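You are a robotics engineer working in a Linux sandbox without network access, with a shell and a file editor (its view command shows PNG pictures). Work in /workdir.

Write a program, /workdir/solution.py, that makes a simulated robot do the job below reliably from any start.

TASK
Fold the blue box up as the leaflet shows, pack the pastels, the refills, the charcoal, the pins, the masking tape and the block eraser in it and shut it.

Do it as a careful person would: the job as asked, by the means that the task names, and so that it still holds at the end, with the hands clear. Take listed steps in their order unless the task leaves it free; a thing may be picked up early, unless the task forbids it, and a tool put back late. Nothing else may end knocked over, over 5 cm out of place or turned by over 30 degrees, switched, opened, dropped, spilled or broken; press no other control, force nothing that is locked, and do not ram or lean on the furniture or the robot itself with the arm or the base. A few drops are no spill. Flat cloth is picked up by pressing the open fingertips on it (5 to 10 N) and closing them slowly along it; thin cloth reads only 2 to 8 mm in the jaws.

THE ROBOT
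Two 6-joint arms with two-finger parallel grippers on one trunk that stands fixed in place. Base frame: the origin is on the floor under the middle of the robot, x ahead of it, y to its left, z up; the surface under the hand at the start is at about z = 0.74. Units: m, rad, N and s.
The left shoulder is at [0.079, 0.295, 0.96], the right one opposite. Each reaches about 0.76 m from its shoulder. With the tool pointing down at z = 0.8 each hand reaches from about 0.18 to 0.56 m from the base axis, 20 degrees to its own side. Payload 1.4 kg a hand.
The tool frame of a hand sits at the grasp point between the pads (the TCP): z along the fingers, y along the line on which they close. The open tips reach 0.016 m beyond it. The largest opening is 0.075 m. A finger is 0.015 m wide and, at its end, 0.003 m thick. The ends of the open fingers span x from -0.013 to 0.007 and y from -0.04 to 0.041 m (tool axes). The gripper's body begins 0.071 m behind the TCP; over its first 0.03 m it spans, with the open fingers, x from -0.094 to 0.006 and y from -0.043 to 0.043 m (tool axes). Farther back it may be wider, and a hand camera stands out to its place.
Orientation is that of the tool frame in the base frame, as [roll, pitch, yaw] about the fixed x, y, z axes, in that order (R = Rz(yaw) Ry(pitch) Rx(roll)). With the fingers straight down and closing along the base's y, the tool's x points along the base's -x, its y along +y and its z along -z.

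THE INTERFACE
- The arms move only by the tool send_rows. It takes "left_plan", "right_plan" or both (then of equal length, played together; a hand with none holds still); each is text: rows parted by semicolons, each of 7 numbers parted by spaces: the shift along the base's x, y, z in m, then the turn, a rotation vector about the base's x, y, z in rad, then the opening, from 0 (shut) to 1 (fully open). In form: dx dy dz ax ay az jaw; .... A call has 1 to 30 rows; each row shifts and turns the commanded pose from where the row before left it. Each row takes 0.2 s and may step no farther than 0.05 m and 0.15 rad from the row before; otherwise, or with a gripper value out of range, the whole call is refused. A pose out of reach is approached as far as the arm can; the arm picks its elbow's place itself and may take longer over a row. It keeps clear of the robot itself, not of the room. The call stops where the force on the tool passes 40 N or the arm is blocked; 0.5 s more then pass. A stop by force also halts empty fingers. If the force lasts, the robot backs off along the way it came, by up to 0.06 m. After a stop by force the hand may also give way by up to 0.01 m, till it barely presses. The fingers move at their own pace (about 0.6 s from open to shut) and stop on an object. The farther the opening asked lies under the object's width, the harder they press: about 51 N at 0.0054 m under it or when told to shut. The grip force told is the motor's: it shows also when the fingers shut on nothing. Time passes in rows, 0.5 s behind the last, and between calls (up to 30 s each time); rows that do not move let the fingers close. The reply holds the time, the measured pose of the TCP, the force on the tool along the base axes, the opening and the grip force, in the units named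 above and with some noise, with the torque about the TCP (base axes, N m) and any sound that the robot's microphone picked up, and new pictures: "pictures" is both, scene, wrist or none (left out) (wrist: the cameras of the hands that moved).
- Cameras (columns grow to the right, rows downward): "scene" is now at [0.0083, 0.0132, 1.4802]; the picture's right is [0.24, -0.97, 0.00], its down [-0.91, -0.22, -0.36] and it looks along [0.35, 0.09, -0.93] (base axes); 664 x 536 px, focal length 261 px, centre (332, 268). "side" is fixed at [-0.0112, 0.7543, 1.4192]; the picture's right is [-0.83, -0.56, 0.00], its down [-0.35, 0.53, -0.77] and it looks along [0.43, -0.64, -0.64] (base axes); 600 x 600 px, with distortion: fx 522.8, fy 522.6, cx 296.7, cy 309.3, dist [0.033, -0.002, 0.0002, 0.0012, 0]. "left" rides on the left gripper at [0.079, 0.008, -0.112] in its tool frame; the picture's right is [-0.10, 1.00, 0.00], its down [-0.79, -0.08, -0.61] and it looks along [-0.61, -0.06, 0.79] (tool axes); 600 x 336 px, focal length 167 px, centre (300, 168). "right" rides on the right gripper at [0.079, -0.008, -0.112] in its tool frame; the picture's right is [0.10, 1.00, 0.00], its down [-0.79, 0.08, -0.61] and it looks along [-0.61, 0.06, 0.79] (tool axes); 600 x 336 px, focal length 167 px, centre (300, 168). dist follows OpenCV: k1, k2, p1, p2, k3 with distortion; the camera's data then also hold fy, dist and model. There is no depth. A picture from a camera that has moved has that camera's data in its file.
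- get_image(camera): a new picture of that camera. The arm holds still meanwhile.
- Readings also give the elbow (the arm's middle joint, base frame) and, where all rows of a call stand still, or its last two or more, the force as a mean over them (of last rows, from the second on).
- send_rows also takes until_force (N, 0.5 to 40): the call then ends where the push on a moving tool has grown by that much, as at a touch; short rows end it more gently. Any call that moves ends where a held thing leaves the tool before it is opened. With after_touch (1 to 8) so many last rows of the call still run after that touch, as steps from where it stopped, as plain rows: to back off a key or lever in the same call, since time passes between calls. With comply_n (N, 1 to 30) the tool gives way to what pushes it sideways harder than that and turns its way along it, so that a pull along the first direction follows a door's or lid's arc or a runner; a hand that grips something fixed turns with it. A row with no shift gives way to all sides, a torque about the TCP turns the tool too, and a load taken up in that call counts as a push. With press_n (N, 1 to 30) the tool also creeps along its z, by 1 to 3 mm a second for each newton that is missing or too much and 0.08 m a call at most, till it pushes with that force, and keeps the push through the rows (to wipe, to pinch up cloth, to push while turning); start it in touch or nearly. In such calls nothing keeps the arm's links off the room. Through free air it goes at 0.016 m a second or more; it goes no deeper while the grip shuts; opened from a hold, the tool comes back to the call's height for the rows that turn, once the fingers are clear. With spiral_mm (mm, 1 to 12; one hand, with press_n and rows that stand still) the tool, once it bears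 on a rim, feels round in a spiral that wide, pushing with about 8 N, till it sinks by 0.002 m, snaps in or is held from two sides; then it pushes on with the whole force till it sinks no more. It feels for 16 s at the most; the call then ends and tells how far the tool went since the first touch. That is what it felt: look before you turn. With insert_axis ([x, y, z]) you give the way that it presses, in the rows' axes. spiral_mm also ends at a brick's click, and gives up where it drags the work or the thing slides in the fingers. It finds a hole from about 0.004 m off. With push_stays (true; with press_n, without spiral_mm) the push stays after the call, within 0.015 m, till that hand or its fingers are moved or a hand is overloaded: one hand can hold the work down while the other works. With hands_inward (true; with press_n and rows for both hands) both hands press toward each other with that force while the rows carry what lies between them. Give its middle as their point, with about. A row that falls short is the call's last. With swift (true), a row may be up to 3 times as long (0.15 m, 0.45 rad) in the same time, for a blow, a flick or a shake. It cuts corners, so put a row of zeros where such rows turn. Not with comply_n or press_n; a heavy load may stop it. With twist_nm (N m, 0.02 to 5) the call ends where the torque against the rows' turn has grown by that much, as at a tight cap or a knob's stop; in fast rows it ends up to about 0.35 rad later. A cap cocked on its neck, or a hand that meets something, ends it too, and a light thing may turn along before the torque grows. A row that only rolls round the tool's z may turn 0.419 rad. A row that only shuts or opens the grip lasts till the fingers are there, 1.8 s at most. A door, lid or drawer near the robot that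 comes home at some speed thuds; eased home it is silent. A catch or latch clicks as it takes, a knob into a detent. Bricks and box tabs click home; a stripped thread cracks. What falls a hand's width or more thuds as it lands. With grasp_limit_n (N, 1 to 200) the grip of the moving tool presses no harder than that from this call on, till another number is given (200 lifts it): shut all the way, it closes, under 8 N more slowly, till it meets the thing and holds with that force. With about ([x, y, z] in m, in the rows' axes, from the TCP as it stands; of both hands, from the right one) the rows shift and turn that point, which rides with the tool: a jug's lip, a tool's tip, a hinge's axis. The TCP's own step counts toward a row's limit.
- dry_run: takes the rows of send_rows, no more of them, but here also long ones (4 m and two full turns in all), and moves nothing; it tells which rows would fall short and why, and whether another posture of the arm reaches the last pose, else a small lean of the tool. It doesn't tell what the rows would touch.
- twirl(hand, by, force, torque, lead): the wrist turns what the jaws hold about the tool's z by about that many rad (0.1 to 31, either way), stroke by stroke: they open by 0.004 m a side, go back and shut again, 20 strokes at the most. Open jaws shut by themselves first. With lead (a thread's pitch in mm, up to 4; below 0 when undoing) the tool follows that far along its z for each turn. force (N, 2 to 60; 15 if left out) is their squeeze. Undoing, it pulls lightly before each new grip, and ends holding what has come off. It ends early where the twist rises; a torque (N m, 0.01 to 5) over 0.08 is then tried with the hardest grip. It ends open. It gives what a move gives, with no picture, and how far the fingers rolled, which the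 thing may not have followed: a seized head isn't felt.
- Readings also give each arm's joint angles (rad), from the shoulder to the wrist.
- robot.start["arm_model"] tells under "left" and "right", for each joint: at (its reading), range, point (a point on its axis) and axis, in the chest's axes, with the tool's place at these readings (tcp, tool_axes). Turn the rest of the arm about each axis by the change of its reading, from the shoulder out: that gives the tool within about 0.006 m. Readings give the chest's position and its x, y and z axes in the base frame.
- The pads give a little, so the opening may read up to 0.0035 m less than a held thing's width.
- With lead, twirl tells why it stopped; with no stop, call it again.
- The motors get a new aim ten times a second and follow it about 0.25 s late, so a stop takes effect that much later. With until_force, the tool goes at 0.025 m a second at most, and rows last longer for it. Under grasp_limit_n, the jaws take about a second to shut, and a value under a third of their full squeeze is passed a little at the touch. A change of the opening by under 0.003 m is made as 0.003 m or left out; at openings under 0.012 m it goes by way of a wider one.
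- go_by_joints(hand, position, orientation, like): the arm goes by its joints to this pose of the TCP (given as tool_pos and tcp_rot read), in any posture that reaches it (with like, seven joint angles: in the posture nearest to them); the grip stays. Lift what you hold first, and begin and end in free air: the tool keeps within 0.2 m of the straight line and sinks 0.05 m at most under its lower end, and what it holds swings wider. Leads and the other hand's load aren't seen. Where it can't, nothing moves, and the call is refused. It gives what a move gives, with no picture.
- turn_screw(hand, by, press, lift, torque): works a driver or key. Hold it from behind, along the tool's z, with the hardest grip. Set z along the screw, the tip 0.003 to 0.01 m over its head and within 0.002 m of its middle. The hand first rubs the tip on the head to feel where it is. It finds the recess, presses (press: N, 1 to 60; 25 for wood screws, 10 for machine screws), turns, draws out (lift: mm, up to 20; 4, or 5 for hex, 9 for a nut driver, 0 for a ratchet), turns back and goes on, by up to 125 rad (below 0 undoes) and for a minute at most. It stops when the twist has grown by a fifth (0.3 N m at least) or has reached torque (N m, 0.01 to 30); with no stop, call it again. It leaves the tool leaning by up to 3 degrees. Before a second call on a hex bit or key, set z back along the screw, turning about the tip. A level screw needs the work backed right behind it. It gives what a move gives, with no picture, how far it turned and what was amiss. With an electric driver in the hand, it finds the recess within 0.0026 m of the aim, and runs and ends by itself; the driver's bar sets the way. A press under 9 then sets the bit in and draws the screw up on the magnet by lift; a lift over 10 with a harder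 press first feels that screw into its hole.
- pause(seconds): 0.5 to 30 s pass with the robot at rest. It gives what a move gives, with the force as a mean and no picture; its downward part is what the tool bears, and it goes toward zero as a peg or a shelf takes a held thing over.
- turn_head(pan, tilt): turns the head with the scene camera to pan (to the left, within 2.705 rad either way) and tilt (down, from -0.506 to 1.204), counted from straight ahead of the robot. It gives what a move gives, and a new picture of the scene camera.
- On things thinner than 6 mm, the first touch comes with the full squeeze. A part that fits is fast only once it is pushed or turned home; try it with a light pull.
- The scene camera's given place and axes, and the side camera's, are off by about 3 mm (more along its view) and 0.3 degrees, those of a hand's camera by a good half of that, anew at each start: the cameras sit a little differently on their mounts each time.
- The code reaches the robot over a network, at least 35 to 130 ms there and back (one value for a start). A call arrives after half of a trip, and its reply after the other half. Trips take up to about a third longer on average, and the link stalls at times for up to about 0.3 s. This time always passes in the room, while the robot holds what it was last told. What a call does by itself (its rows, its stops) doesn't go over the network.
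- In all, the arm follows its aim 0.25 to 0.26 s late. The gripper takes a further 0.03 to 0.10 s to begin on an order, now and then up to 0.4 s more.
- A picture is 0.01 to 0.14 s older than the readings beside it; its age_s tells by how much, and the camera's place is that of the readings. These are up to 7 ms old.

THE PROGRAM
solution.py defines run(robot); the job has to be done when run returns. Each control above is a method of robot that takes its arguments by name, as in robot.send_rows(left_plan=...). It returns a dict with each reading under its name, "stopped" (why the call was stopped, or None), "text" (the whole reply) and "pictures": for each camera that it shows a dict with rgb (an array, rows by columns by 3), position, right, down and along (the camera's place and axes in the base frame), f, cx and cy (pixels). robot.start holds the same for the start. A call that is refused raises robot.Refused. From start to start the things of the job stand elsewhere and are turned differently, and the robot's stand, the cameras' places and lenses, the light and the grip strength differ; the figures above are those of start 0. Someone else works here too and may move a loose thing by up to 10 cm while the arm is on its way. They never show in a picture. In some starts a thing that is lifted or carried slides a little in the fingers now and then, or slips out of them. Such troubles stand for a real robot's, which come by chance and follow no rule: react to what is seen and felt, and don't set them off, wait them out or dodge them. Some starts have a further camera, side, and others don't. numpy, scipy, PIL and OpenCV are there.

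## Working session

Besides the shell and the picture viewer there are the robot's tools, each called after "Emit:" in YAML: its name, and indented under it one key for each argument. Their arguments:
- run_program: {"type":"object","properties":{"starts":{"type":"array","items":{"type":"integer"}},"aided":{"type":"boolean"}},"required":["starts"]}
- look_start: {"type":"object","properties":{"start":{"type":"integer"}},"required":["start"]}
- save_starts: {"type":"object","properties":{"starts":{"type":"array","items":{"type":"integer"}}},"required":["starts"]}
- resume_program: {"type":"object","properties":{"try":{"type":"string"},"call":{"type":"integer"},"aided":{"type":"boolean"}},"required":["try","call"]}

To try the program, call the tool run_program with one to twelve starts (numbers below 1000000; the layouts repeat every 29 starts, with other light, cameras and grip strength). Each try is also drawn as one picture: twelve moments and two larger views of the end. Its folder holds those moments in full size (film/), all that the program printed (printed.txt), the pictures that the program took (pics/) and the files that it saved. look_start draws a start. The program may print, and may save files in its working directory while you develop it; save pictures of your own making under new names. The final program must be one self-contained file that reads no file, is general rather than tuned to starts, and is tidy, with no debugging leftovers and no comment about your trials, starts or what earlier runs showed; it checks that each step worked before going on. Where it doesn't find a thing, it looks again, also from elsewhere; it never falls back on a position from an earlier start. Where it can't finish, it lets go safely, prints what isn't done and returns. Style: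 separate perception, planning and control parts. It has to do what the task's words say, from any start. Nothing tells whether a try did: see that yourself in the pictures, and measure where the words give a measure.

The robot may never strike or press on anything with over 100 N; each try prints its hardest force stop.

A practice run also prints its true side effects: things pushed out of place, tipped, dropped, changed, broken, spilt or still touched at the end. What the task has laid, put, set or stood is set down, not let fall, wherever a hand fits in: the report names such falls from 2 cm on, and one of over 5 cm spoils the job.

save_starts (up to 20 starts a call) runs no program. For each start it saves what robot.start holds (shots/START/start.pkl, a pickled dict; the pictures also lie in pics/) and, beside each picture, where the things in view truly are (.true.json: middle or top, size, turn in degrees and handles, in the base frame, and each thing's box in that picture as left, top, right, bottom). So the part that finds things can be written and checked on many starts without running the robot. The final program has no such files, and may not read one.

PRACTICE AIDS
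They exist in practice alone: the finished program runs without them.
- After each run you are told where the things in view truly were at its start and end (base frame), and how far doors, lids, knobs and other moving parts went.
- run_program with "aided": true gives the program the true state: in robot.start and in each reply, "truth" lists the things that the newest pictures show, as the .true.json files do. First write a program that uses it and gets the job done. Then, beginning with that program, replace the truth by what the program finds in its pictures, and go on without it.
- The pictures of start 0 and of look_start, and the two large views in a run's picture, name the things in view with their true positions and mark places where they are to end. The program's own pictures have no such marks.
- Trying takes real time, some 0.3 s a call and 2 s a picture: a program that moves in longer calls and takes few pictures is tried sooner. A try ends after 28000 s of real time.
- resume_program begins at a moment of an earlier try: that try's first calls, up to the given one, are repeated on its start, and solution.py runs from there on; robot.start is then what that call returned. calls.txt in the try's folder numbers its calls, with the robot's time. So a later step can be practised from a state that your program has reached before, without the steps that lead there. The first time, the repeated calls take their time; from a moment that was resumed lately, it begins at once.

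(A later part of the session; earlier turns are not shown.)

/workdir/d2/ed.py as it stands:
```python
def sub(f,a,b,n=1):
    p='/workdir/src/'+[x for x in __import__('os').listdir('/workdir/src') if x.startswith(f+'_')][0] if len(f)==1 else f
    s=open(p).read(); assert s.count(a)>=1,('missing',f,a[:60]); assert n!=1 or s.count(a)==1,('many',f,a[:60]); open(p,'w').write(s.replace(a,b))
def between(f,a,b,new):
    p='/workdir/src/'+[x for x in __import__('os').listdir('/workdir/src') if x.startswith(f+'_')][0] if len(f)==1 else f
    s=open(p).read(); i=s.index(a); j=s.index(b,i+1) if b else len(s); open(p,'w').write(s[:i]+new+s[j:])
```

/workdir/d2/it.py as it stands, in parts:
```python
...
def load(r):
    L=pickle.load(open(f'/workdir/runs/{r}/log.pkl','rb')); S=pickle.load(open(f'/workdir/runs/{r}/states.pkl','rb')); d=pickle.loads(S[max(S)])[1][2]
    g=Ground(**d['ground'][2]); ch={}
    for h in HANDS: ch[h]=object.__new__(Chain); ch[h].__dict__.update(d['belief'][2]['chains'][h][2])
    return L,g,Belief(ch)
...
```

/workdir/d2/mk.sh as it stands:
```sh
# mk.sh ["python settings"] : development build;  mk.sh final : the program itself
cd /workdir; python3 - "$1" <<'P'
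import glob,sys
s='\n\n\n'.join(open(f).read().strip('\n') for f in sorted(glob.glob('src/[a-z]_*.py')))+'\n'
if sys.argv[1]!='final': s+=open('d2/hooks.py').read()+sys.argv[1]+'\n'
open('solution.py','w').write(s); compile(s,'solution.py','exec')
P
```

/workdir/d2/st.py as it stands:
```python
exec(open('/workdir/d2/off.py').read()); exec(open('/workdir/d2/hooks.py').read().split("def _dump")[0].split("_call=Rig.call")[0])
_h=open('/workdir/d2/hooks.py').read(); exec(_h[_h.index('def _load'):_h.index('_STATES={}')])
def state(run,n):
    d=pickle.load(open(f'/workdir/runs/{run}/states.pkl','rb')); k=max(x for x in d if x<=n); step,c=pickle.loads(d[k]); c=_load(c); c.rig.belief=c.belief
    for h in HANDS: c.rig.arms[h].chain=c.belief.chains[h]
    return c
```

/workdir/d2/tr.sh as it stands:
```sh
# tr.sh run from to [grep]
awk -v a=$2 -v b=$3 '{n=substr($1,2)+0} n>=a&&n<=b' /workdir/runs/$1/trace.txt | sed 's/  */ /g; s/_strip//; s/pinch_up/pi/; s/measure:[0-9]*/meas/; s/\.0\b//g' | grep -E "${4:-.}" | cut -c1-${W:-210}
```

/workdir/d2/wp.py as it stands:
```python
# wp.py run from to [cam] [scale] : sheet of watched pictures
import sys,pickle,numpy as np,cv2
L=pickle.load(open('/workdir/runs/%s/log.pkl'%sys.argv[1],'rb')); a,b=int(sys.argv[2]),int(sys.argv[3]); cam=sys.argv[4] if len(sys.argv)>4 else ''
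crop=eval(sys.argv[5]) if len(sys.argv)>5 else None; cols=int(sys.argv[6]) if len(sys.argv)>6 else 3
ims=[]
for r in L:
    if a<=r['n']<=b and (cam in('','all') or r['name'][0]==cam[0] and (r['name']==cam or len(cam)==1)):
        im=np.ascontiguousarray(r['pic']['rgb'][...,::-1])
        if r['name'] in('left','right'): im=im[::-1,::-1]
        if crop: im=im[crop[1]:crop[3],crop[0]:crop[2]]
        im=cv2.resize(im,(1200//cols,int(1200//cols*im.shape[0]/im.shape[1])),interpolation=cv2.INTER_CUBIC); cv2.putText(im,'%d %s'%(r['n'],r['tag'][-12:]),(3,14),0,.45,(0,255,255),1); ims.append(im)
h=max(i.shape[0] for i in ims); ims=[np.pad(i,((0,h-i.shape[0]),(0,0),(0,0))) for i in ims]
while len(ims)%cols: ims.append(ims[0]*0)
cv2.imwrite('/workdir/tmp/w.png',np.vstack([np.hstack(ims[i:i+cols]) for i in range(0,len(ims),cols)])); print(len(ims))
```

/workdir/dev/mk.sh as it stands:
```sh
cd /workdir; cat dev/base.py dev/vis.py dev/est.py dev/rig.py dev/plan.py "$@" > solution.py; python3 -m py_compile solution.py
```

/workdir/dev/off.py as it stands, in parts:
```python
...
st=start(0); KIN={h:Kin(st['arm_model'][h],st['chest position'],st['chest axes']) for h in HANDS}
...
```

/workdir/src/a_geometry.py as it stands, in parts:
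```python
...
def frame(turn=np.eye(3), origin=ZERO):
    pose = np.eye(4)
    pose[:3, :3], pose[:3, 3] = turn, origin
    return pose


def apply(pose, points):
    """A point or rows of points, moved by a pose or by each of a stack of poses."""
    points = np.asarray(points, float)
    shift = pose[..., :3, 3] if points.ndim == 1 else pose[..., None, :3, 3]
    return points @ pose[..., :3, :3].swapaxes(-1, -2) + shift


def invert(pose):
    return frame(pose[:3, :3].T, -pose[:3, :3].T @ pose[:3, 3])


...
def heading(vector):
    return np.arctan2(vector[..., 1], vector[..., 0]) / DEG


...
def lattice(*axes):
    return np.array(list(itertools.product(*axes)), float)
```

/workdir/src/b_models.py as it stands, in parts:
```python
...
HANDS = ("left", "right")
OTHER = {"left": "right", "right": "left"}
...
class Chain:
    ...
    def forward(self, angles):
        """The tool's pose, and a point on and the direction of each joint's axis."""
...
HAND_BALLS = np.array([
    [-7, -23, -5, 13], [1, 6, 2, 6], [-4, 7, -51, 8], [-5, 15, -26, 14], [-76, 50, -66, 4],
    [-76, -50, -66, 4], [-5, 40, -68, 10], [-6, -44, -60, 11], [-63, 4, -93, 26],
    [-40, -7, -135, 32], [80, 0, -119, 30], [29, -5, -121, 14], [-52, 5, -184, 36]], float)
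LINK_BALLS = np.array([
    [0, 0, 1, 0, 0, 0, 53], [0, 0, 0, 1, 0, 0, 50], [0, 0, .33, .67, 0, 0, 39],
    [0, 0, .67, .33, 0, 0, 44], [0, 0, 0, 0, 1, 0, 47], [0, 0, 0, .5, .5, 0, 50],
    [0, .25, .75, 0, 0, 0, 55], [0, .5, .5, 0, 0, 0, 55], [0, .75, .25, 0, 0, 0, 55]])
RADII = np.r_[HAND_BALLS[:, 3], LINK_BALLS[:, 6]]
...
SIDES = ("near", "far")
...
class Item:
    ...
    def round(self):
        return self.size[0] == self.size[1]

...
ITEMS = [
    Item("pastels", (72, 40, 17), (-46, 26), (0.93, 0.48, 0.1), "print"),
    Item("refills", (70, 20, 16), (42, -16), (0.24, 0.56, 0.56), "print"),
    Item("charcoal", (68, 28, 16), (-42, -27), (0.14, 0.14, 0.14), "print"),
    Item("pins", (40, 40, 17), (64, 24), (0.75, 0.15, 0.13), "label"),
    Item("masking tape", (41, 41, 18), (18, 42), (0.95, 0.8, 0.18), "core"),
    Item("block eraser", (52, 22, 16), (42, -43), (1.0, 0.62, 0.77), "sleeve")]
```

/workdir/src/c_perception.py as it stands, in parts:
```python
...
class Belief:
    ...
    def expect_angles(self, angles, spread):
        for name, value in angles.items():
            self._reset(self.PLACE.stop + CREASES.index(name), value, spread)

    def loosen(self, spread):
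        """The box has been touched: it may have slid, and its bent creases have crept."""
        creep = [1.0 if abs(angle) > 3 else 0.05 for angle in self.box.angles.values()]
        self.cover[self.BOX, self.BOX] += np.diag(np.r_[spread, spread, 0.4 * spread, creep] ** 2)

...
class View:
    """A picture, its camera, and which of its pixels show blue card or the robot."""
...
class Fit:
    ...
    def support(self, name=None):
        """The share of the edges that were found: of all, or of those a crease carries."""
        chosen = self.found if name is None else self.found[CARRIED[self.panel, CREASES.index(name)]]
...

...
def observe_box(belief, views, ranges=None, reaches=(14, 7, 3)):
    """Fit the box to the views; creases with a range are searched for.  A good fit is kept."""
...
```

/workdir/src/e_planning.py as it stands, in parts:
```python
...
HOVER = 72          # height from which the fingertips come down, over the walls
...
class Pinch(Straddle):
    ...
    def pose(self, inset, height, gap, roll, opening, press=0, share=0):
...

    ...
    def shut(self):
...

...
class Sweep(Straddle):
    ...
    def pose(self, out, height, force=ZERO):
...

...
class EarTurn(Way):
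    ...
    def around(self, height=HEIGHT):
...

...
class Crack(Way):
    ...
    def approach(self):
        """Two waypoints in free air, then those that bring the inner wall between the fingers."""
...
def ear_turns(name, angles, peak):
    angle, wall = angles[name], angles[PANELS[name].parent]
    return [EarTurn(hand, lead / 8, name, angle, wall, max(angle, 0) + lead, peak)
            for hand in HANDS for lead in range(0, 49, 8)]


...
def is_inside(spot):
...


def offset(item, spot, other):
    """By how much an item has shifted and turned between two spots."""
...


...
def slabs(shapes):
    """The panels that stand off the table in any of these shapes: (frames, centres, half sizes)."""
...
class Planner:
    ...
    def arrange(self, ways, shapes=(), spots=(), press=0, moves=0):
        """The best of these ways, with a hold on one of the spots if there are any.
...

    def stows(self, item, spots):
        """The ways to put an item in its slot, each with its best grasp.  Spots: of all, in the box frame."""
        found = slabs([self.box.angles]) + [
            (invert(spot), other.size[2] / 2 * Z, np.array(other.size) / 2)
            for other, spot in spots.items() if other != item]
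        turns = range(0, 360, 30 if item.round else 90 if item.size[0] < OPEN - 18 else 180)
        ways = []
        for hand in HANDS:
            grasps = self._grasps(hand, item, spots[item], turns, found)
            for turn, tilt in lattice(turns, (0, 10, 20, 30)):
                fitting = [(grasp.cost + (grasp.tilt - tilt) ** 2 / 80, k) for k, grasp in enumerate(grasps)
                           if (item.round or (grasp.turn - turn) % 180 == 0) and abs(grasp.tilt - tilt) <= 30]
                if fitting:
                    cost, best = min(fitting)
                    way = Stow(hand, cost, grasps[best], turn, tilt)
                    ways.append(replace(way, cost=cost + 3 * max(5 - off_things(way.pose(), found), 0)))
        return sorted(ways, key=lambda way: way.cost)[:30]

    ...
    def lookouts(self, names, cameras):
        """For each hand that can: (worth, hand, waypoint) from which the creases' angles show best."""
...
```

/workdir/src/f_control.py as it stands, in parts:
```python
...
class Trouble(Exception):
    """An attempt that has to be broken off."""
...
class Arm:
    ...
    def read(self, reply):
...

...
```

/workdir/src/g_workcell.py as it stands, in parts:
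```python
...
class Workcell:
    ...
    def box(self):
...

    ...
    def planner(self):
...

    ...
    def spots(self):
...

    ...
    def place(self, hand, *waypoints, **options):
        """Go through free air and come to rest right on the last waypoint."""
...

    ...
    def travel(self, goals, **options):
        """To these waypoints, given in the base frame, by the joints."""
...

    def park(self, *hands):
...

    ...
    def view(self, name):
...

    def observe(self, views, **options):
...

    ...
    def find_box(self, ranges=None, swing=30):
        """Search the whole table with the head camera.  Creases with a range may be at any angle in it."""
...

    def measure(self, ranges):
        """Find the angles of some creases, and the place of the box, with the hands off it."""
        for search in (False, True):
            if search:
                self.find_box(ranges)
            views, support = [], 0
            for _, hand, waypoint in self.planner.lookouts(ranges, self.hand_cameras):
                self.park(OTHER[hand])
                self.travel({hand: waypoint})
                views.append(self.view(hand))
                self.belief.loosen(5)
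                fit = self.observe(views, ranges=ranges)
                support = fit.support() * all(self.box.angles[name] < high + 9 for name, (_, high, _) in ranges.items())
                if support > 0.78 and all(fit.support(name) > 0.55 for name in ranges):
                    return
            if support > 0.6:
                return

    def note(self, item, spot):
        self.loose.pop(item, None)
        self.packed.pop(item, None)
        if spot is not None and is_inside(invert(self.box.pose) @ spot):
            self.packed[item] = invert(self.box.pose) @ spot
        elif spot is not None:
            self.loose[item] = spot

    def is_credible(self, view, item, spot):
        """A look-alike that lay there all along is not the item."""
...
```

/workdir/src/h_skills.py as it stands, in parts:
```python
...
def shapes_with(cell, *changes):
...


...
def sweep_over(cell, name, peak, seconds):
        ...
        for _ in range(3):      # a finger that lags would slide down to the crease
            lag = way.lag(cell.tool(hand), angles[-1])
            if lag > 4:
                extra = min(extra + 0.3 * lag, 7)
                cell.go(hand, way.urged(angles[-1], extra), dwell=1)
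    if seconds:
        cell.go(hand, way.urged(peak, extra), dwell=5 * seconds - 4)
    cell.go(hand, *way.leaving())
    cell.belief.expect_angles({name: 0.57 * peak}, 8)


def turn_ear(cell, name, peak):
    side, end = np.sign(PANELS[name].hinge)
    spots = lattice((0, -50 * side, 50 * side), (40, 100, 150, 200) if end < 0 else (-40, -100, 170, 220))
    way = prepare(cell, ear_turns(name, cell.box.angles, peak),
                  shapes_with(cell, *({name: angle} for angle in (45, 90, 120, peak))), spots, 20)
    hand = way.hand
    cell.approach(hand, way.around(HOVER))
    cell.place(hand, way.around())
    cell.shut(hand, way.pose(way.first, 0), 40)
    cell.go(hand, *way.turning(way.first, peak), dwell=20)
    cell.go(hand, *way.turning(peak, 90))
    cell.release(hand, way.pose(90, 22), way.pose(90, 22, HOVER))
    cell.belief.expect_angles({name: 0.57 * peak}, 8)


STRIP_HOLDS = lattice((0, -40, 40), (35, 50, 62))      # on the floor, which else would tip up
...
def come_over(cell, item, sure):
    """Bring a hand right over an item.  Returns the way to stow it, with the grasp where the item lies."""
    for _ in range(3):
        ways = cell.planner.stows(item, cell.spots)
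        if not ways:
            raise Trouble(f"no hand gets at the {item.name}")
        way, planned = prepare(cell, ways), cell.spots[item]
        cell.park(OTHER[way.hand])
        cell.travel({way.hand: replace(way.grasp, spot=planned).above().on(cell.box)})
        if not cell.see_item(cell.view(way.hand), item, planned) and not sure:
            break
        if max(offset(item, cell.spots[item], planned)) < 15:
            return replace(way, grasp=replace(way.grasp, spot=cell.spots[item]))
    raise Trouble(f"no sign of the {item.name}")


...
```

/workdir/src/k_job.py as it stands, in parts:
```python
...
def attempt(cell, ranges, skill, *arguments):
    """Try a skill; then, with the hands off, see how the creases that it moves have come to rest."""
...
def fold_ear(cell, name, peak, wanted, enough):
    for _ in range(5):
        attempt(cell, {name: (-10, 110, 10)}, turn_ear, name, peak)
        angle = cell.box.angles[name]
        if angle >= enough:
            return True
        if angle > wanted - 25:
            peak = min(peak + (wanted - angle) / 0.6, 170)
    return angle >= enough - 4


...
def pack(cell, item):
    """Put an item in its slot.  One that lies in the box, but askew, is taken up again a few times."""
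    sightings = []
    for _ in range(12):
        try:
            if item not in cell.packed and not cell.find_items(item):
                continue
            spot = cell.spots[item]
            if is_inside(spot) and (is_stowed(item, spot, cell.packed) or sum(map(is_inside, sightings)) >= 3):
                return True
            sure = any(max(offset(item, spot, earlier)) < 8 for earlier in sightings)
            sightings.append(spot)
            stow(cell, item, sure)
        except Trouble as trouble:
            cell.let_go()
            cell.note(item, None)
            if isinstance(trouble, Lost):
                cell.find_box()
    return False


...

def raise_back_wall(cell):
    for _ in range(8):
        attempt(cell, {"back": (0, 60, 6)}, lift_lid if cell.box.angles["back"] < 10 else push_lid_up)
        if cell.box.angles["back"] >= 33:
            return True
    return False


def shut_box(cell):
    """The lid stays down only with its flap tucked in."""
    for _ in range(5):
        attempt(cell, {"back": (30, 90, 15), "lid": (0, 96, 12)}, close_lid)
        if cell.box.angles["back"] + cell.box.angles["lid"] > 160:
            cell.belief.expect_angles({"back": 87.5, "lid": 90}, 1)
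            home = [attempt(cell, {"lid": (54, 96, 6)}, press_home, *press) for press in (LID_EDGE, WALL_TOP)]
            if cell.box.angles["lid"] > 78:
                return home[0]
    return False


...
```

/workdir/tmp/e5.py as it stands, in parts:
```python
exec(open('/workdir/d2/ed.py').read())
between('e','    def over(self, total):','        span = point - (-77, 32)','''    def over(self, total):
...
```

```bash
cd /workdir; W=190 bash d2/tr.sh 125_start186 600 700; grep -h "turn_ear" runs/124_start1*/trace.txt | grep "=>" | grep "back ear" | sed 's/.*) //' | tr '\n' ' '
```

```text
#600 STEP 0 m
#603 see meas l 162/164 box 371,-18,-12 (err -5.8,-2.1,0.2) fbe=70/69 s0.95
#603 => @600 <lambda> () box 371,-18,-12 (err -5.8,-2.1,0.2) fbe=70/69
#603 STEP 1 x
#603 EarTurn far back ear room 20 hand=right cost=0 first=70 peak=100 hold 0,220 -> 375,-75,0 by WallGrip
#606 see slide:2519 r 170/179 box 371,-19,-11 (err -5.9,-2.9,0.6) !nfe=82/90 
#613 see slide:2527 r 216/222 box 375,-74,-1 (err -6,-3.4,-0.3) !nfe=80/90 !ffe=84/90 
#613 EarTurn far back ear room 20 hand=right cost=0 first=70 peak=100 hold 0,220 
#616 see prepare:2546 l 145/159 box 376,-73,-1 (err -4.9,-2.2,-0.4) 
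#619 touch prepare:2546 l -1.1 -> -0.3 mount [-0.1 0.5 1.5] F 10
#622 see turn_ear:2605 r 128/131 box 376,-74,-1 (err -4.5,-2.6,-0.5) 
#623 turn_ear:2606 |r 66,107,27.2 49,61,27.2 g49.9 G0 F-2,1,3 |l 5,231,1 9,217,0.8 g14.5 G0 F1,0,16 |box 381,-71,742 y-1 t0 fla=75 nbe=90 nw=93 far=89 fbe=69 fw=87
#624 turn_ear:2607 |r 56,87,28.4 55,84,28.4 g3.2 G13 F4,6,1 |l 5,231,1.2 9,217,1 g14.5 G0 F-2,-0,15 |box 380,-71,742 y-2 t0 fbe=70
#625 turn_ear:2608 |r 54,64,28.9 54,62,28.9 g2.3 G34 F-7,-5,0 |l 5,231,1.1 9,217,0.9 g14.5 G0 F-1,0,16 |box 380,-71,742 y-2 t0 fbe=100
#626 turn_ear:2609 |r 54,71,28.6 54,69,28.6 g2.3 G35 F4,4,1 |l 5,231,1.1 9,217,0.9 g14.5 G0 F-2,1,16 |box 380,-71,741 y-2 t0 fbe=91
#627 turn_ear:2610 |r 53,82,68.9 53,60,68.8 g22.3 G0 F1,1,-2 |l 5,231,1.1 9,217,0.9 g14.5 G0 F-1,0,15 |box 380,-71,741 y-2 t0 fbe=87
#631 see meas l 161/194 box 373,-75,-2 (err -7.1,-3.8,0.4) fbe=87/87 s0.70
#631 => @603 turn_ear ('far back ear', 100) box 373,-75,-2 (err -7.1,-3.8,0.4) fbe=87/87
#631 STEP 2 x
#631 EarTurn far back ear room 20 hand=right cost=0 first=87 peak=115 hold 0,220 
#633 see prepare:2546 l 152/164 box 374,-73,-2 (err -5.6,-1.6,0.4) 
#636 touch prepare:2546 l -1.5 -> -0.4 mount [-0.1 0.5 1.5] F 11
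#639 see turn_ear:2605 r 119/119 box 375,-73,-2 (err -5,-2.4,0.4) 
#640 turn_ear:2606 |r 55,96,28.5 52,46,28.6 g49.9 G0 F-0,0,3 |l 6,232,1.5 10,217,1.5 g15 G0 F4,-3,13 |box 380,-71,742 y-2 t0 
#641 turn_ear:2607 |r 55,75,26.2 54,73,26.2 g2.3 G56 F-10,-7,-0 |l 6,232,1.5 10,217,1.5 g15 G0 F4,-3,14 |box 380,-71,742 y-2 t0 
#642 turn_ear:2608 |r 58,54,27.6 59,52,27.6 g2.3 G34 F-5,-3,-2 |l 6,232,1.5 10,218,1.5 g15 G0 F2,-3,14 |box 380,-71,743 y-2 t1 lid=1 ffe=90 fbe=115
#643 turn_ear:2609 |r 53,73,26.2 54,71,26.2 g2.3 G34 F9,6,2 |l 6,232,1.5 10,218,1.5 g15 G0 F2,-3,13 |box 380,-71,741 y-2 t0 lid=-0 fbe=91
#644 turn_ear:2610 |r 55,83,69.2 55,60,69 g22.3 G0 F-1,0,-2 |l 6,232,1.5 10,218,1.5 g15 G0 F2,-2,14 |box 380,-71,741 y-2 t0 fbe=87
#648 see meas l 167/193 box 376,-74,-1 (err -4.2,-2.8,0.5) !top=94/88 fbe=86/87 s0.44
#651 see meas l+r 332/369 box 376,-73,-2 (err -3.9,-2,0.4) !top=94/88 !ffe=84/90 fbe=86/87 s0.62
#651 => @631 turn_ear ('far back ear', 115) box 376,-73,-2 (err -3.9,-2,0.4) !top=94/88 !ffe=84/90 fbe=86/87
nbe=91/91 !fbe=-0/-10 fbe=87/89 nbe=90/90 fbe=-3/-3 fbe=90/-3 nbe=89/90 !fbe=-0/-9 fbe=89/90 nbe=90/90 fbe=89/90 nbe=91/91 fbe=88/89 nbe=90/91 fbe=90/90 nbe=91/91 !fbe=-0/-11 fbe=88/87 nbe=89/90 !fbe=-0/-9 fbe=90/89 nbe=91/91 !fbe=-0/-6 fbe=88/89 nbe=89/91 !fbe=0/-13 fbe=90/91 
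```

```bash
cd /workdir; cat d2/off.py; grep -n "def likeliest_angles" -A32 src/c_perception.py; grep -n "class Fit" -A26 src/c_perception.py; for r in 184 186 189 187; do awk '/STEP 21/,/STEP 22/' runs/124_start$r/trace.txt | grep "=>" | sed 's/box.*) //' | head -4; done
```

```text
import glob,json,pickle,sys,time,os
for _f in sorted(glob.glob('/workdir/src/[a-z]_*.py')): exec(compile(open(_f).read(),_f,'exec'))
np.set_printoptions(precision=2,suppress=True,linewidth=200)
def start(n): return pickle.load(open(f'/workdir/shots/{n}/start.pkl','rb'))
def truth(n):
    o={}
    for f in glob.glob(f'/workdir/shots/{n}/pics/*.true.json'):
        j=json.load(open(f)); j=j if isinstance(j,list) else next(v for v in j.values() if isinstance(v,list))
        for t in j: o[t['name']]=t
    return o
def start_view(n,cam='scene'):
    st=start(n); ch={h:Chain(st,h) for h in HANDS}; b=Belief(ch)
    post={h:(np.array(st[h+'_joint angles'])[JOINTS],75) for h in HANDS}
    return View(cam,st['pictures'][cam],b,post),b
def sheet(ims,cols,path='/workdir/tmp/a.png'):
    ims=list(ims)
    while len(ims)%cols: ims.append(0*ims[0])
    cv2.imwrite(path,np.vstack([np.hstack(ims[i:i+cols]) for i in range(0,len(ims),cols)]))
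449:def likeliest_angles(views, fit, ranges):
450-    """Of the creases' angles within these (low, high, step), those that look most like the views."""
451-    cameras = [view.moved(fit.values[6 * k:6 * k + 6]) for k, view in enumerate(views)]
452-
453-    def best_of(candidates, sigma):
454-        seen = [blur(view.blue, sigma) for view in views]
455-
456-        def mismatch(angles):
457-            box = fit.box.folded(angles)
458-            return sum(((blur(render(camera, box, 1)[0], sigma + 0.2) - blue) ** 2 * view.free).sum()
459-                       for camera, view, blue in zip(cameras, views, seen))
460-
461-        return min(candidates, key=mismatch)
462-
463-    grid = itertools.product(*(np.arange(low, high + 1, step) for low, high, step in ranges.values()))
464-    best = best_of([dict(zip(ranges, angles)) for angles in grid], 1.5 * len(ranges))
465-    for name, (_, _, step) in ranges.items():
466-        best = best_of([{**best, name: best[name] + step * k / 3} for k in range(-2, 3)], 1.2)
467-    return best
468-
469-
470-def observe_box(belief, views, ranges=None, reaches=(14, 7, 3)):
471-    """Fit the box to the views; creases with a range are searched for.  A good fit is kept."""
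472-    ranges = ranges or {}
473-    _, mean, cover = belief.prior(views)
474-    fit = fit_box(views, mean, cover, mean, reaches, without=ranges)
475-    if ranges:
476-        angles = likeliest_angles(views, fit, ranges)
477-        belief.expect_angles(angles, 8)
478-        _, mean, cover = belief.prior(views)
479-        for name, angle in angles.items():
480-            fit.values[CREASES.index(name) - len(CREASES)] = angle
481-    fit = fit_box(views, mean, cover, fit.values, (6, 3, 2) if ranges else (2,))
387:class Fit:
388-    """The twists of the views' cameras followed by the values of the box, and their support."""
389-    values: np.ndarray
390-    cover: np.ndarray = None
391-    panel: np.ndarray = None        # of each mark that should show: its panel's number
392-    found: np.ndarray = None        # and whether it was found in its place
393-
394-    @property
395-    def box(self):
396-        return as_box(self.values[-3 - len(CREASES):])
397-
398-    def support(self, name=None):
399-        """The share of the edges that were found: of all, or of those a crease carries."""
400-        chosen = self.found if name is None else self.found[CARRIED[self.panel, CREASES.index(name)]]
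401-        return chosen.sum() / max(len(chosen), 8 if name else 40)
402-
403-    @property
404-    def refuted(self):
405-        return len(self.found) >= 60 and self.support() < 0.5
406-
407-
408-def fit_box(views, mean, cover, start, reaches, without=()):
409-    """Move cameras and box, against a Gaussian prior, till the box's edges lie on those seen.
410-
411-    Bright surroundings eat into the blue by part of a pixel: one more unknown for each view.
412-    """
413-    count, size = len(views), len(mean)
#684 => @663 lift_lid () bac=13/3 !lid=0/13
#703 => @684 push_lid_up () bac=19/2 !lid=0/23 !fla=60/70 !fw=95/90
#722 => @703 push_lid_up () bac=19/2 !lid=1/24 !fla=64/72
#740 => @722 push_lid_up () bac=20/2 !lid=1/25
#750 => @731 lift_lid () bac=13/-0 !lid=0/18 !fla=66/60
#769 => @750 push_lid_up () bac=17/-0 !lid=1/26 !fla=67/75 !fw=93/87
#785 => @769 push_lid_up () bac=20/-0 !lid=1/28 !fw=93/87
#802 => @785 push_lid_up () bac=21/-0 !lid=1/29 !fla=83/75 !fw=96/87
#631 => @612 lift_lid () bac=13/6 !lid=1/10 !fla=65/60
#650 => @631 push_lid_up () bac=27/5 !lid=1/29 !fla=80/73 !nw=96/89 !fw=93/87
#668 => @650 push_lid_up () bac=27/5 !lid=1/29 !fla=83/74 !nw=96/89 !fw=95/87
#686 => @668 push_lid_up () bac=27/5 !lid=1/29 !fla=84/74 !nw=96/89 !fw=99/87
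#670 => @651 lift_lid () bac=14/11
#687 => @670 push_lid_up () bac=41/38
```

```bash
cd /workdir; cat > tmp/t4.py <<'E'
exec(open('/workdir/d2/st.py').read())
import re,copy
for r in sorted(glob.glob('/workdir/runs/124_*')):
    run=r.split('/')[-1]; tr=open(r+'/trace.txt').read()
    if 'STEP 21' not in tr: continue
    L=pickle.load(open(r+'/log.pkl','rb')); out=[]
    for e,n0,sk in re.findall(r'#(\d+) => @(\d+) (lift_lid|push_lid_up)',tr)[:2]:
        recs=[x for x in L if int(n0)<x['n']<=int(e) and x['tag'].startswith('measure') and 'pre' in x]
        c=state(run,int(n0)); x=recs[0]; c.belief.mean,c.belief.cover=x['pre'][0].copy(),x['pre'][1].copy()
        v=View(x['name'],x['pic'],c.belief,x['post']); t=time.time()
        R={'back':(0,60,6),'lid':(0,40,8)}
        fit=observe_box(c.belief,[v],ranges=R)
        T=lambda n:x['truth'].get('blue box '+n,{}).get('now')
        out.append('%s b %.0f/%s l %.0f/%s s%.2f %.1fs'%(sk[:4],fit.box.angles['back'],T('back wall'),fit.box.angles['lid'],T('lid'),fit.support(),time.time()-t))
    print(run,out)
E
python3 tmp/t4.py
```

```text
124_start184 ['lift b 4/3.1 l 12/13.3 s0.97 0.7s', 'push b 2/2.2 l 23/23.2 s0.94 0.5s']
124_start185 ['lift b 12/12.8 l 1/-0.2 s0.94 0.6s', 'push b 33/28.1 l 11/17.9 s0.95 0.6s']
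124_start186 ['lift b 0/-0.0 l 17/17.5 s0.93 0.6s', 'push b 3/-0.0 l 23/26.5 s0.93 0.6s']
124_start187 ['lift b 13/11.2 l 3/4.3 s0.98 0.5s', 'push b 36/37.8 l 7/5.0 s0.95 0.6s']
124_start188 ['lift b 11/12.8 l 2/-0.3 s0.99 1.0s', 'push b 36/37.6 l 2/0.3 s0.93 0.6s']
124_start189 ['lift b 6/5.9 l 10/10.5 s0.98 0.7s', 'push b 5/5.0 l 29/29.1 s0.95 0.6s']
124_start191 ['lift b 15/13.5 l -2/-0.3 s0.97 0.6s', 'push b 37/37.4 l -0/-0.2 s0.96 0.6s']
124_start192 ['lift b 13/13.3 l 0/-0.3 s0.99 0.6s', 'push b 37/38.6 l 2/0.4 s0.95 0.6s']
124_start193 ['lift b 14/14.0 l -1/-0.3 s0.99 0.6s', 'push b 36/38.4 l 3/0.4 s0.95 0.5s']
```

```bash
cd /workdir; cat > tmp/t2.py <<'E'
exec(open('/workdir/d2/st.py').read())
c=state('124_start184',483)
for f in sorted(glob.glob('/workdir/runs/124*/trace.txt')+glob.glob('/workdir/runs/093*102/trace.txt')+glob.glob('/workdir/runs/079*12/trace.txt')):
    for l in open(f):
        if 'SHORT' in l and 'meet the other' in l and 'apart' in l and '[[' in l:
            a=np.array(eval(l[l.index('[['):]))
            P=[c.belief.chains[h].forward(a[i]) for i,h in enumerate(HANDS)]
            print(f.split('/')[-2],l.split()[0],l.split()[2][:10],l.split("'")[1][:5],'R-wrist pts in L tool',apply(invert(P[0][0]),P[1][1][3:6]).round().tolist(), 'L tool in R tool',apply(invert(P[1][0]),apply(P[0][0],np.array([[-76,-50,-66],[-63,4,-93]]))).round().tolist())
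print(apply(invert(P[1][0]),P[1][1][3:6]).round())
E
python3 tmp/t2.py
```

```text
079_start12 #563 turn_ear:2 left  R-wrist pts in L tool [[-189.0, -14.0, -141.0], [-196.0, 29.0, -69.0], [-187.0, -7.0, -32.0]] L tool in R tool [[47.0, -77.0, -166.0], [79.0, -30.0, -189.0]]
079_start12 #564 let_go:198 left  R-wrist pts in L tool [[-189.0, -13.0, -140.0], [-194.0, 30.0, -68.0], [-185.0, -7.0, -31.0]] L tool in R tool [[45.0, -77.0, -166.0], [77.0, -30.0, -189.0]]
093_start102 #431 sweep_over left  R-wrist pts in L tool [[64.0, 90.0, -218.0], [32.0, 72.0, -143.0], [63.0, 98.0, -109.0]] L tool in R tool [[-100.0, -198.0, -98.0], [-114.0, -142.0, -120.0]]
093_start102 #432 let_go:229 left  R-wrist pts in L tool [[61.0, 95.0, -212.0], [30.0, 77.0, -136.0], [62.0, 103.0, -103.0]] L tool in R tool [[-98.0, -201.0, -107.0], [-111.0, -145.0, -129.0]]
093_start102 #433 let_go:229 left  R-wrist pts in L tool [[60.0, 97.0, -208.0], [29.0, 77.0, -132.0], [61.0, 103.0, -98.0]] L tool in R tool [[-98.0, -200.0, -110.0], [-111.0, -144.0, -133.0]]
093_start102 #434 let_go:229 left  R-wrist pts in L tool [[60.0, 97.0, -208.0], [29.0, 77.0, -132.0], [61.0, 103.0, -98.0]] L tool in R tool [[-98.0, -200.0, -110.0], [-111.0, -144.0, -133.0]]
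124_start184 #490 sweep_over left  R-wrist pts in L tool [[-195.0, -67.0, -115.0], [-151.0, -38.0, -50.0], [-168.0, -68.0, -9.0]] L tool in R tool [[-12.0, 100.0, -164.0], [-51.0, 142.0, -187.0]]
124_start184 #491 let_go:234 left  R-wrist pts in L tool [[-196.0, -64.0, -122.0], [-153.0, -32.0, -58.0], [-170.0, -60.0, -16.0]] L tool in R tool [[-7.0, 97.0, -157.0], [-47.0, 139.0, -178.0]]
124_start184 #492 let_go:234 right R-wrist pts in L tool [[-196.0, -62.0, -123.0], [-153.0, -29.0, -59.0], [-170.0, -56.0, -17.0]] L tool in R tool [[-4.0, 95.0, -156.0], [-44.0, 137.0, -176.0]]
124_start184 #493 let_go:234 left  R-wrist pts in L tool [[-197.0, -61.0, -130.0], [-154.0, -25.0, -68.0], [-171.0, -50.0, -25.0]] L tool in R tool [[0.0, 92.0, -149.0], [-41.0, 134.0, -166.0]]
124_start184 #506 sweep_over left  R-wrist pts in L tool [[-194.0, -68.0, -116.0], [-151.0, -39.0, -50.0], [-168.0, -70.0, -10.0]] L tool in R tool [[-13.0, 99.0, -163.0], [-51.0, 142.0, -187.0]]
124_start184 #507 let_go:234 left  R-wrist pts in L tool [[-197.0, -66.0, -125.0], [-155.0, -33.0, -61.0], [-171.0, -61.0, -19.0]] L tool in R tool [[-7.0, 98.0, -153.0], [-47.0, 140.0, -174.0]]
124_start186 #564 sweep_over left  R-wrist pts in L tool [[-202.0, -82.0, -121.0], [-155.0, -59.0, -56.0], [-177.0, -83.0, -15.0]] L tool in R tool [[-13.0, 111.0, -158.0], [-48.0, 156.0, -182.0]]
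124_start186 #565 let_go:234 left  R-wrist pts in L tool [[-202.0, -76.0, -129.0], [-155.0, -53.0, -64.0], [-178.0, -76.0, -22.0]] L tool in R tool [[-8.0, 106.0, -152.0], [-44.0, 151.0, -175.0]]
124_start186 #566 let_go:234 right R-wrist pts in L tool [[-201.0, -75.0, -132.0], [-153.0, -51.0, -68.0], [-176.0, -75.0, -26.0]] L tool in R tool [[-8.0, 103.0, -148.0], [-44.0, 148.0, -171.0]]
124_start186 #567 let_go:234 left  R-wrist pts in L tool [[-201.0, -70.0, -141.0], [-154.0, -45.0, -76.0], [-177.0, -68.0, -34.0]] L tool in R tool [[-3.0, 99.0, -141.0], [-40.0, 144.0, -163.0]]
124_start186 #568 let_go:234 right R-wrist pts in L tool [[-202.0, -69.0, -142.0], [-154.0, -43.0, -78.0], [-176.0, -66.0, -35.0]] L tool in R tool [[-2.0, 97.0, -137.0], [-38.0, 142.0, -158.0]]
124_start186 #569 let_go:234 left  R-wrist pts in L tool [[-200.0, -66.0, -151.0], [-153.0, -39.0, -87.0], [-176.0, -60.0, -44.0]] L tool in R tool [[2.0, 92.0, -130.0], [-35.0, 137.0, -151.0]]
124_start186 #570 let_go:234 right R-wrist pts in L tool [[-200.0, -66.0, -152.0], [-152.0, -37.0, -89.0], [-175.0, -59.0, -46.0]] L tool in R tool [[3.0, 89.0, -127.0], [-34.0, 135.0, -147.0]]
124_start186 #571 let_go:234 left  R-wrist pts in L tool [[-197.0, -63.0, -160.0], [-150.0, -34.0, -96.0], [-173.0, -55.0, -54.0]] L tool in R tool [[5.0, 85.0, -122.0], [-32.0, 130.0, -142.0]]
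124_start186 #572 let_go:234 right R-wrist pts in L tool [[-197.0, -63.0, -160.0], [-150.0, -34.0, -97.0], [-173.0, -55.0, -54.0]] L tool in R tool [[5.0, 84.0, -122.0], [-32.0, 129.0, -141.0]]
[[ -45.    0. -240.]
 [ -47.   39. -166.]
 [ -44.    0. -131.]]
```

```bash
cd /workdir; cat > tmp/t5.py <<'E'
exec(open('/workdir/d2/st.py').read())
import re,collections
class Got(Exception): pass
def prepare(cell,ways,shapes=(),spots=(),press=23):
    least = 75 if cell.packed else -60 if cell.box.angles["front"] > 10 else -np.inf
    raise Got(cell.planner.arrange(ways,shapes,[s for s in spots if s[1]>least],press,0))
OLD=HAND_BALLS.copy(); NEW=OLD.copy(); NEW[4]=[-80,37,-75,19]; NEW[5]=[-80,-37,-75,19]
def use(B):
    global HAND_BALLS,RADII
    HAND_BALLS=B; RADII=np.r_[B[:,3],LINK_BALLS[:,6]]
for run in sys.argv[1:]:
    tr=open('/workdir/runs/'+run+'/trace.txt').read(); out=[]; seen=set()
    for n0,sk,a in re.findall(r'=> @(\d+) (sweep_over|turn_ear|crack_strip|tuck_strip|lift_lid|push_lid_up|close_lid) (\(.*?\))',tr):
        if (sk,a[:12]) in seen and sk!='turn_ear': continue
        seen.add((sk,a[:12])); res=[]
        for B in (OLD,NEW):
            use(B); c=state(run,int(n0))
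            try: globals()[sk](c,*eval(a))
            except Got as e: p=e.args[0]
            res.append('%.0f/%.0f%s'%(p.room,p.score,'m' if p.grip else ''))
        if res[0]!=res[1]: out.append('%s%s:%s>%s'%(sk[:5],''.join(w[0] for w in eval(a)[0].split()) if eval(a) else '',*res))
    print(run,' '.join(out),flush=True)
E
(timeout 550 python3 tmp/t5.py 124_start184 124_start186 124_start188 124_start192 & timeout 550 python3 tmp/t5.py 124_start185 124_start187 124_start191 124_start193; wait)
```

```text
124_start185 turn_nbe:20/16>18/15 turn_fbe:19/12>15/8 turn_fbe:19/12>18/12 crack:17/13>15/6m tuck_:20/14m>20/13m sweepf:20/17>19/17 sweepnw:20/18>20/17
124_start184 turn_nbe:20/18>17/14 crack:17/9m>16/7m sweepf:20/18>19/17 sweepfw:20/18>20/17
124_start186 sweepn:20/11>20/9 sweepf:20/16>20/15 turn_nfe:20/5m>20/4m turn_nbe:20/16>15/13 turn_fbe:20/18>20/16 crack:16/8m>9/-1m sweepfw:20/18>20/16
124_start187 sweepn:20/16>20/15 sweepf:19/16>20/16 turn_nbe:19/16>16/11 turn_fbe:19/9m>17/5m crack:17/9m>13/4m sweepf:20/18>16/13 sweepfw:20/17>20/16
124_start188 turn_nfe:20/18>20/17 turn_nbe:20/11m>20/9m turn_fbe:20/18>20/16 crack:17/7m>16/5m
124_start191 turn_nbe:20/15>18/13
124_start192 turn_nbe:20/13>17/11 turn_fbe:20/18>20/16 crack:17/9m>11/2m sweepnw:19/16>20/16 sweepfw:19/17>20/16
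124_start193 sweepn:20/10>20/9 turn_nbe:20/17>18/13 turn_fbe:20/18>20/16 crack:17/8m>15/5m sweepfw:20/18>19/17
```

```bash
cd /workdir; cat > tmp/e1.py <<'E'
exec(open('/workdir/d2/ed.py').read())
sub('b','''    [-7, -23, -5, 13], [1, 6, 2, 6], [-4, 7, -51, 8], [-5, 15, -26, 14], [-76, 50, -66, 4],
    [-76, -50, -66, 4], [-5, 40, -68, 10],''','''    [-7, -23, -5, 13], [1, 6, 2, 6], [-4, 7, -51, 8], [-5, 15, -26, 14], [-81, 40, -73, 13],
    [-81, -40, -73, 13], [-5, 40, -68, 10],''')
sub('b','(18, 42), (0.95','(16, 36), (0.95')
sub('h','''    spots = lattice((0, -50 * side, 50 * side), (40, 100, 150, 200) if end < 0 else (-40, -100, 170, 220))
    way = prepare(cell, ear_turns(name, cell.box.angles, peak),
                  shapes_with(cell, *({name: angle} for angle in (45, 90, 120, peak))), spots, 20)
    hand = way.hand
    cell.approach(hand, way.around(HOVER))
    cell.place(hand, way.around())
    cell.shut(hand, way.pose(way.first, 0), 40)
''','''    spots = lattice((0, -50 * side, 50 * side), (40, 100, 150, 200) if end < 0 else (-40, -100, 170, 220))
    way = prepare(cell, ear_turns(name, cell.box.angles, peak),
                  shapes_with(cell, *({name: angle} for angle in (45, 90, 120, peak))),
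                  spots if peak > NUDGE else (), 20)
    hand = way.hand
    cell.approach(hand, way.around(HOVER))
    cell.place(hand, way.around())
    if cell.shut(hand, way.pose(way.first, 0), 40) < 0.7:
        raise Trouble("the ear is not between the fingers")
''')
sub('h','''def turn_ear(cell, name, peak):''','''NUDGE = 104     # degrees to which an ear turns so lightly that the box needs no holding


def turn_ear(cell, name, peak):''')
sub('h','''    cell.belief.expect_angles({name: 0.57 * peak}, 8)


STRIP_HOLDS''','''    cell.belief.expect_angles({name: max(0.57 * peak, min(way.angle + 10, 88))}, 8)


STRIP_HOLDS''')
sub('e','''            for hand in HANDS for lead in range(0, 49, 8)]''','''            for hand in HANDS for lead in range(0, 49, 8) if not lead or angle + lead < peak]''')
between('g','    def measure(self, ranges):','    def note(self','''    def measure(self, ranges):
        """Find the angles of some creases, and the place of the box, with the hands off it.

        A lone angle that comes as a surprise has to show from a second place.
        """
        expected = self.box.angles
        for search in (False, True):
            if search:
                self.find_box(ranges)
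            views, support = [], 0
            for _, hand, waypoint in self.planner.lookouts(ranges, self.hand_cameras):
                self.park(OTHER[hand])
                self.travel({hand: waypoint})
                views.append(self.view(hand))
                self.belief.loosen(5)
                fit = self.observe(views, ranges=ranges)
                angles = self.box.angles
                surprise = len(views) == len(ranges) == 1 and not search and any(
                    angles[name] > expected[name] + 35 for name in ranges)
                beyond = any(angles[name] > high + 9 for name, (_, high, _) in ranges.items())
                support = 0 if surprise or beyond else fit.support()
                if support > 0.78 and all(fit.support(name) > 0.55 for name in ranges):
                    return
            if support > 0.6:
                return

''')
sub('k','''        attempt(cell, {name: (-10, 110, 10)}, turn_ear, name, peak)
        angle = cell.box.angles[name]
        if angle >= enough:
            return True
''','''        ran_through = attempt(cell, {name: (-10, 110, 10)}, turn_ear, name, peak)
        angle = cell.box.angles[name]
        if ran_through and angle >= enough:
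            return True
''')
between('k','def raise_back_wall(cell):','def shut_box','''def set_back_ears(cell, enough):
    """One that a finger has pushed outward would block the back wall."""
    for side in SIDES:
        name = f"{side} back ear"
        attempt(cell, {name: (50, 110, 10)}, lambda cell: None)
        if cell.box.angles[name] < enough:
            attempt(cell, {name: (50, 110, 10)}, turn_ear, name, NUDGE)


def raise_back_wall(cell):
    for failures in range(8):
        if cell.box.angles["back"] < 9:
            set_back_ears(cell, 85 + 5 * min(failures, 2))
        attempt(cell, {"back": (0, 60, 6), "lid": (0, 40, 8)}, lift_lid if cell.box.angles["back"] < 9 else push_lid_up)
        if cell.box.angles["back"] >= 31:
            return True
    return False


''')
E
python3 tmp/e1.py; sed -n '/^def pack/,/^def set_back/p' src/k_job.py | head -5; cat > tmp/t6.py <<'E'
exec(open('/workdir/d2/st.py').read())
c=state('124_start190',490); I={i.name:i for i in ITEMS}
print({k.name:(v[:3,3].round(),round(heading(v[:2,0]))) for k,v in c.loose.items()})
for n in ('refills','pins','block eraser'): print(n,len(c.planner.stows(I[n],c.spots)))
S=dict(c.spots); del S[I['pins']]; print(len(c.planner.stows(I['refills'],S)))
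E
python3 tmp/t6.py; python3 d2/wp.py 124_start190 483 487 all "(0,0,664,536)" 2
```

```text
def pack(cell, item):
    """Put an item in its slot.  One that lies in the box, but askew, is taken up again a few times."""
    sightings = []
    for _ in range(12):
        try:
{'charcoal': (array([520., 390., 742.]), -96), 'pins': (array([ 516., -364.,  742.]), 0), 'masking tape': (array([603., 391., 745.]), 0), 'block eraser': (array([ 433., -346.,  742.]), 82), 'refills': (array([ 555., -374.,  745.]), 80)}
refills 0
pins 30
block eraser 16
8
2
```

View /workdir/tmp/w.png

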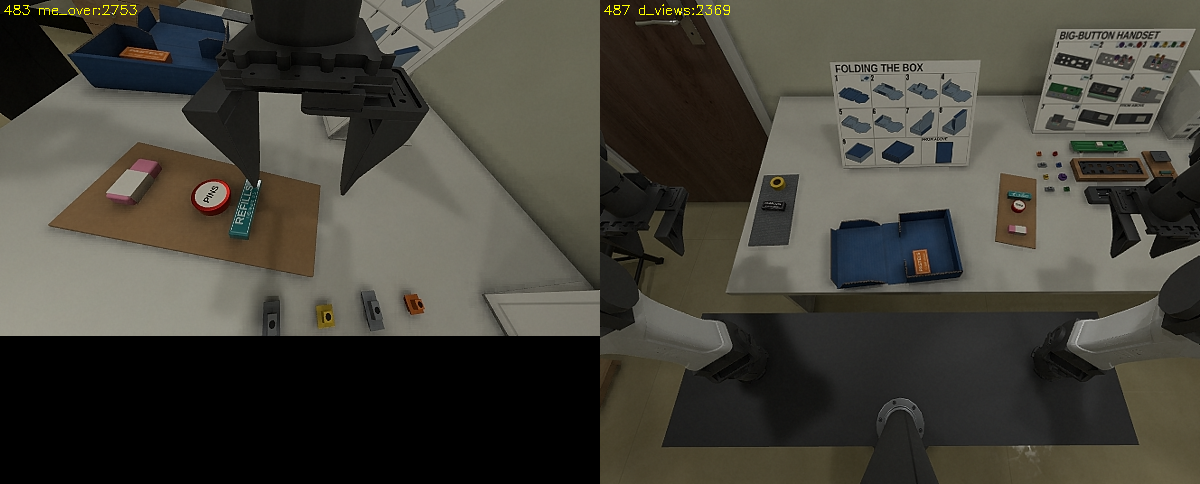

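```bash
cd /workdir; cat > tmp/e2.py <<'E'
exec(open('/workdir/d2/ed.py').read())
sub('b','(16, 36), (0.95','(16, 37), (0.95')
sub('e','''    def stows(self, item, spots):
        """The ways to put an item in its slot, each with its best grasp.  Spots: of all, in the box frame."""
        found = slabs([self.box.angles]) + [
            (invert(spot), other.size[2] / 2 * Z, np.array(other.size) / 2)
            for other, spot in spots.items() if other != item]
''','''    def blocker(self, item, spots):
        """A loose item that has to be packed first, since it keeps the fingers off this one."""
        near = [other for other, spot in spots.items()
                if other != item and not is_inside(spot) and offset(item, spot, spots[item])[0] < 75]
        if near and not self.stows(item, spots):
            return next((other for other in near if self.stows(other, spots)), None)
        return None

    def stows(self, item, spots, wedge=0):
        """The ways to put an item in its slot, each with its best grasp.

        Spots: of all items, in the box frame.  Wedge: how far a finger may push a loose one aside.
        """
        found = slabs([self.box.angles]) + [
            (invert(spot), other.size[2] / 2 * Z, np.array(other.size) / 2 - wedge * (not is_inside(spot)) * (X + Y))
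            for other, spot in spots.items() if other != item]
''')
sub('h','''        ways = cell.planner.stows(item, cell.spots)
''','''        ways = cell.planner.stows(item, cell.spots) or cell.planner.stows(item, cell.spots, wedge=6)
''')
sub('k','''            sure = any(''','''            blocker = cell.planner.blocker(item, cell.spots)
            if blocker and pack(cell, blocker):
                continue
            sure = any(''')
E
python3 tmp/e2.py; cat >> tmp/t6.py <<'E'
print(c.planner.blocker(I['refills'],c.spots), len(c.planner.stows(I['refills'],c.spots,6)))
E
python3 tmp/t6.py | tail -1; cat > tmp/x1.py <<'E'
RESUME=[('124_start190',478,13),('124_start189',612,21),('124_start184',663,21)]
E
bash d2/mk.sh "$(cat tmp/x1.py)"; python3 -c "import solution" && echo ok
```

```text
Item(name='pins', size=(40, 40, 17), slot=(64, 24), colour=(0.75, 0.15, 0.13), pattern='label') 8
ok
```

Emit:
resume_program:
  try: "124_start190"
  call: 478
  aided: true

```text
start 190: the program ran to its end; ended at 1483 s after 209 calls; force stops 0; side effects: none; picture: runs/126_start190/film.png
truly, at the start (base frame, m): blue box middle [0.465, -0.056, 0.741], turned -19.0 degrees; pastels middle [0.431, 0.383, 0.753], turned -84.0 degrees; blue box inside top [0.465, -0.054, 0.743], turned -19.0 degrees; refills middle [0.592, -0.382, 0.753], turned 81.0 degrees; charcoal middle [0.516, 0.386, 0.753], turned -94.0 degrees; pins middle [0.509, -0.364, 0.753], turned 71.0 degrees; masking tape middle [0.601, 0.389, 0.754], turned -85.0 degrees; block eraser middle [0.427, -0.345, 0.753], turned 80.0 degrees; cork pad middle [0.509, -0.364, 0.742], turned 77.0 degrees; square button middle [0.58, -0.535, 0.748], turned -90.0 degrees; rocker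 button middle [0.58, -0.48, 0.748], turned -90.0 degrees; handset back shell middle [0.553, -0.69, 0.75], turned -90.0 degrees; felt pad middle [0.516, 0.386, 0.742], turned -88.0 degrees; big round button middle [0.63, -0.535, 0.748], turned -90.0 degrees; square button middle [0.63, -0.48, 0.748], turned -90.0 degrees; blue box inner wall middle [0.415, -0.198, 0.741], turned to 0.0 degrees (shut 90.0, open 0.0)
truly, at the end (base frame, m): blue box middle [0.375, -0.089, 0.741], turned 6.0 degrees; pastels middle [0.326, -0.07, 0.751], turned 6.0 degrees; blue box inside top [0.375, -0.088, 0.743], turned 6.0 degrees; refills middle [0.418, -0.102, 0.751], turned 7.0 degrees; charcoal middle [0.336, -0.124, 0.751], turned 6.0 degrees; pins middle [0.432, -0.059, 0.751], turned 77.0 degrees; masking tape middle [0.383, -0.05, 0.752], turned -79.0 degrees; block eraser middle [0.421, -0.129, 0.751], turned -178.0 degrees; blue box left front ear middle [0.315, -0.167, 0.765], turned to 89.6 degrees (shut 90.0, open 0.0); felt pad middle [0.516, 0.386, 0.742], turned -88.0 degrees; cork pad middle [0.509, -0.364, 0.742], turned 77.0 degrees; blue box wall top middle [0.382, -0.16, 0.789], turned to 90.2 degrees (shut 90.0, open 0.0); blue box front wall middle [0.383, -0.163, 0.765], turned to 89.4 degrees (shut 90.0, open 0.0); blue box inner wall middle [0.382, -0.156, 0.765], turned to 88.9 degrees (shut 90.0, open 0.0); blue box lid flap middle [0.381, -0.152, 0.77], turned to 87.1 degrees (shut 90.0, open 0.0); rocker button middle [0.58, -0.48, 0.748], turned -90.0 degrees
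truly, parts that move: blue box inner wall turns from 90 (shut) to 0 (open) degrees: 0 at the start, 0 to 112 on the way, 88.9 at the end; blue box wall top turns from 90 (shut) to 0 (open) degrees: -0 at the start, -2.3 to 103.2 on the way, 90.2 at the end; blue box left lid wing turns from 90 (shut) to 0 (open) degrees: 0 at the start, 0 to 150.6 on the way, 87.7 at the end; blue box left front ear turns from 90 (shut) to 0 (open) degrees: -0 at the start, -24.7 to 146.3 on the way, 89.6 at the end; blue box front wall turns from 90 (shut) to 0 (open) degrees: -0 at the start, -0.5 to 90.5 on the way, 89.4 at the end; blue box lid turns from 90 (shut) to 0 (open) degrees: 0 at the start, -0.4 to 93 on the way, 92.4 at the end; blue box back wall turns from 90 (shut) to 0 (open) degrees: -0 at the start, -2.4 to 90.6 on the way, 89.6 at the end; blue box lid flap turns from 90 (shut) to 0 (open) degrees: 0 at the start, 0 to 146.3 on the way, 87.1 at the end
| 13@478 [Trouble no sign of the refills] pin:-3-1 y0 ref:+1-0 y0 | 14@524 cha:+2-3 y0 | 15@546 | 16@546 mas:-3+2 y0 | 17@565 blo:+0+1 y1 | 18@586 <l:88 | 19@589 <l:88 | 20@591 | 21@593 <l:90 <l:86 li:14,-1 pu:37,0 | 22@634 cl:91,93 pr:89/93 pr:97/92 | END@686 t=1483 cpu=57
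```

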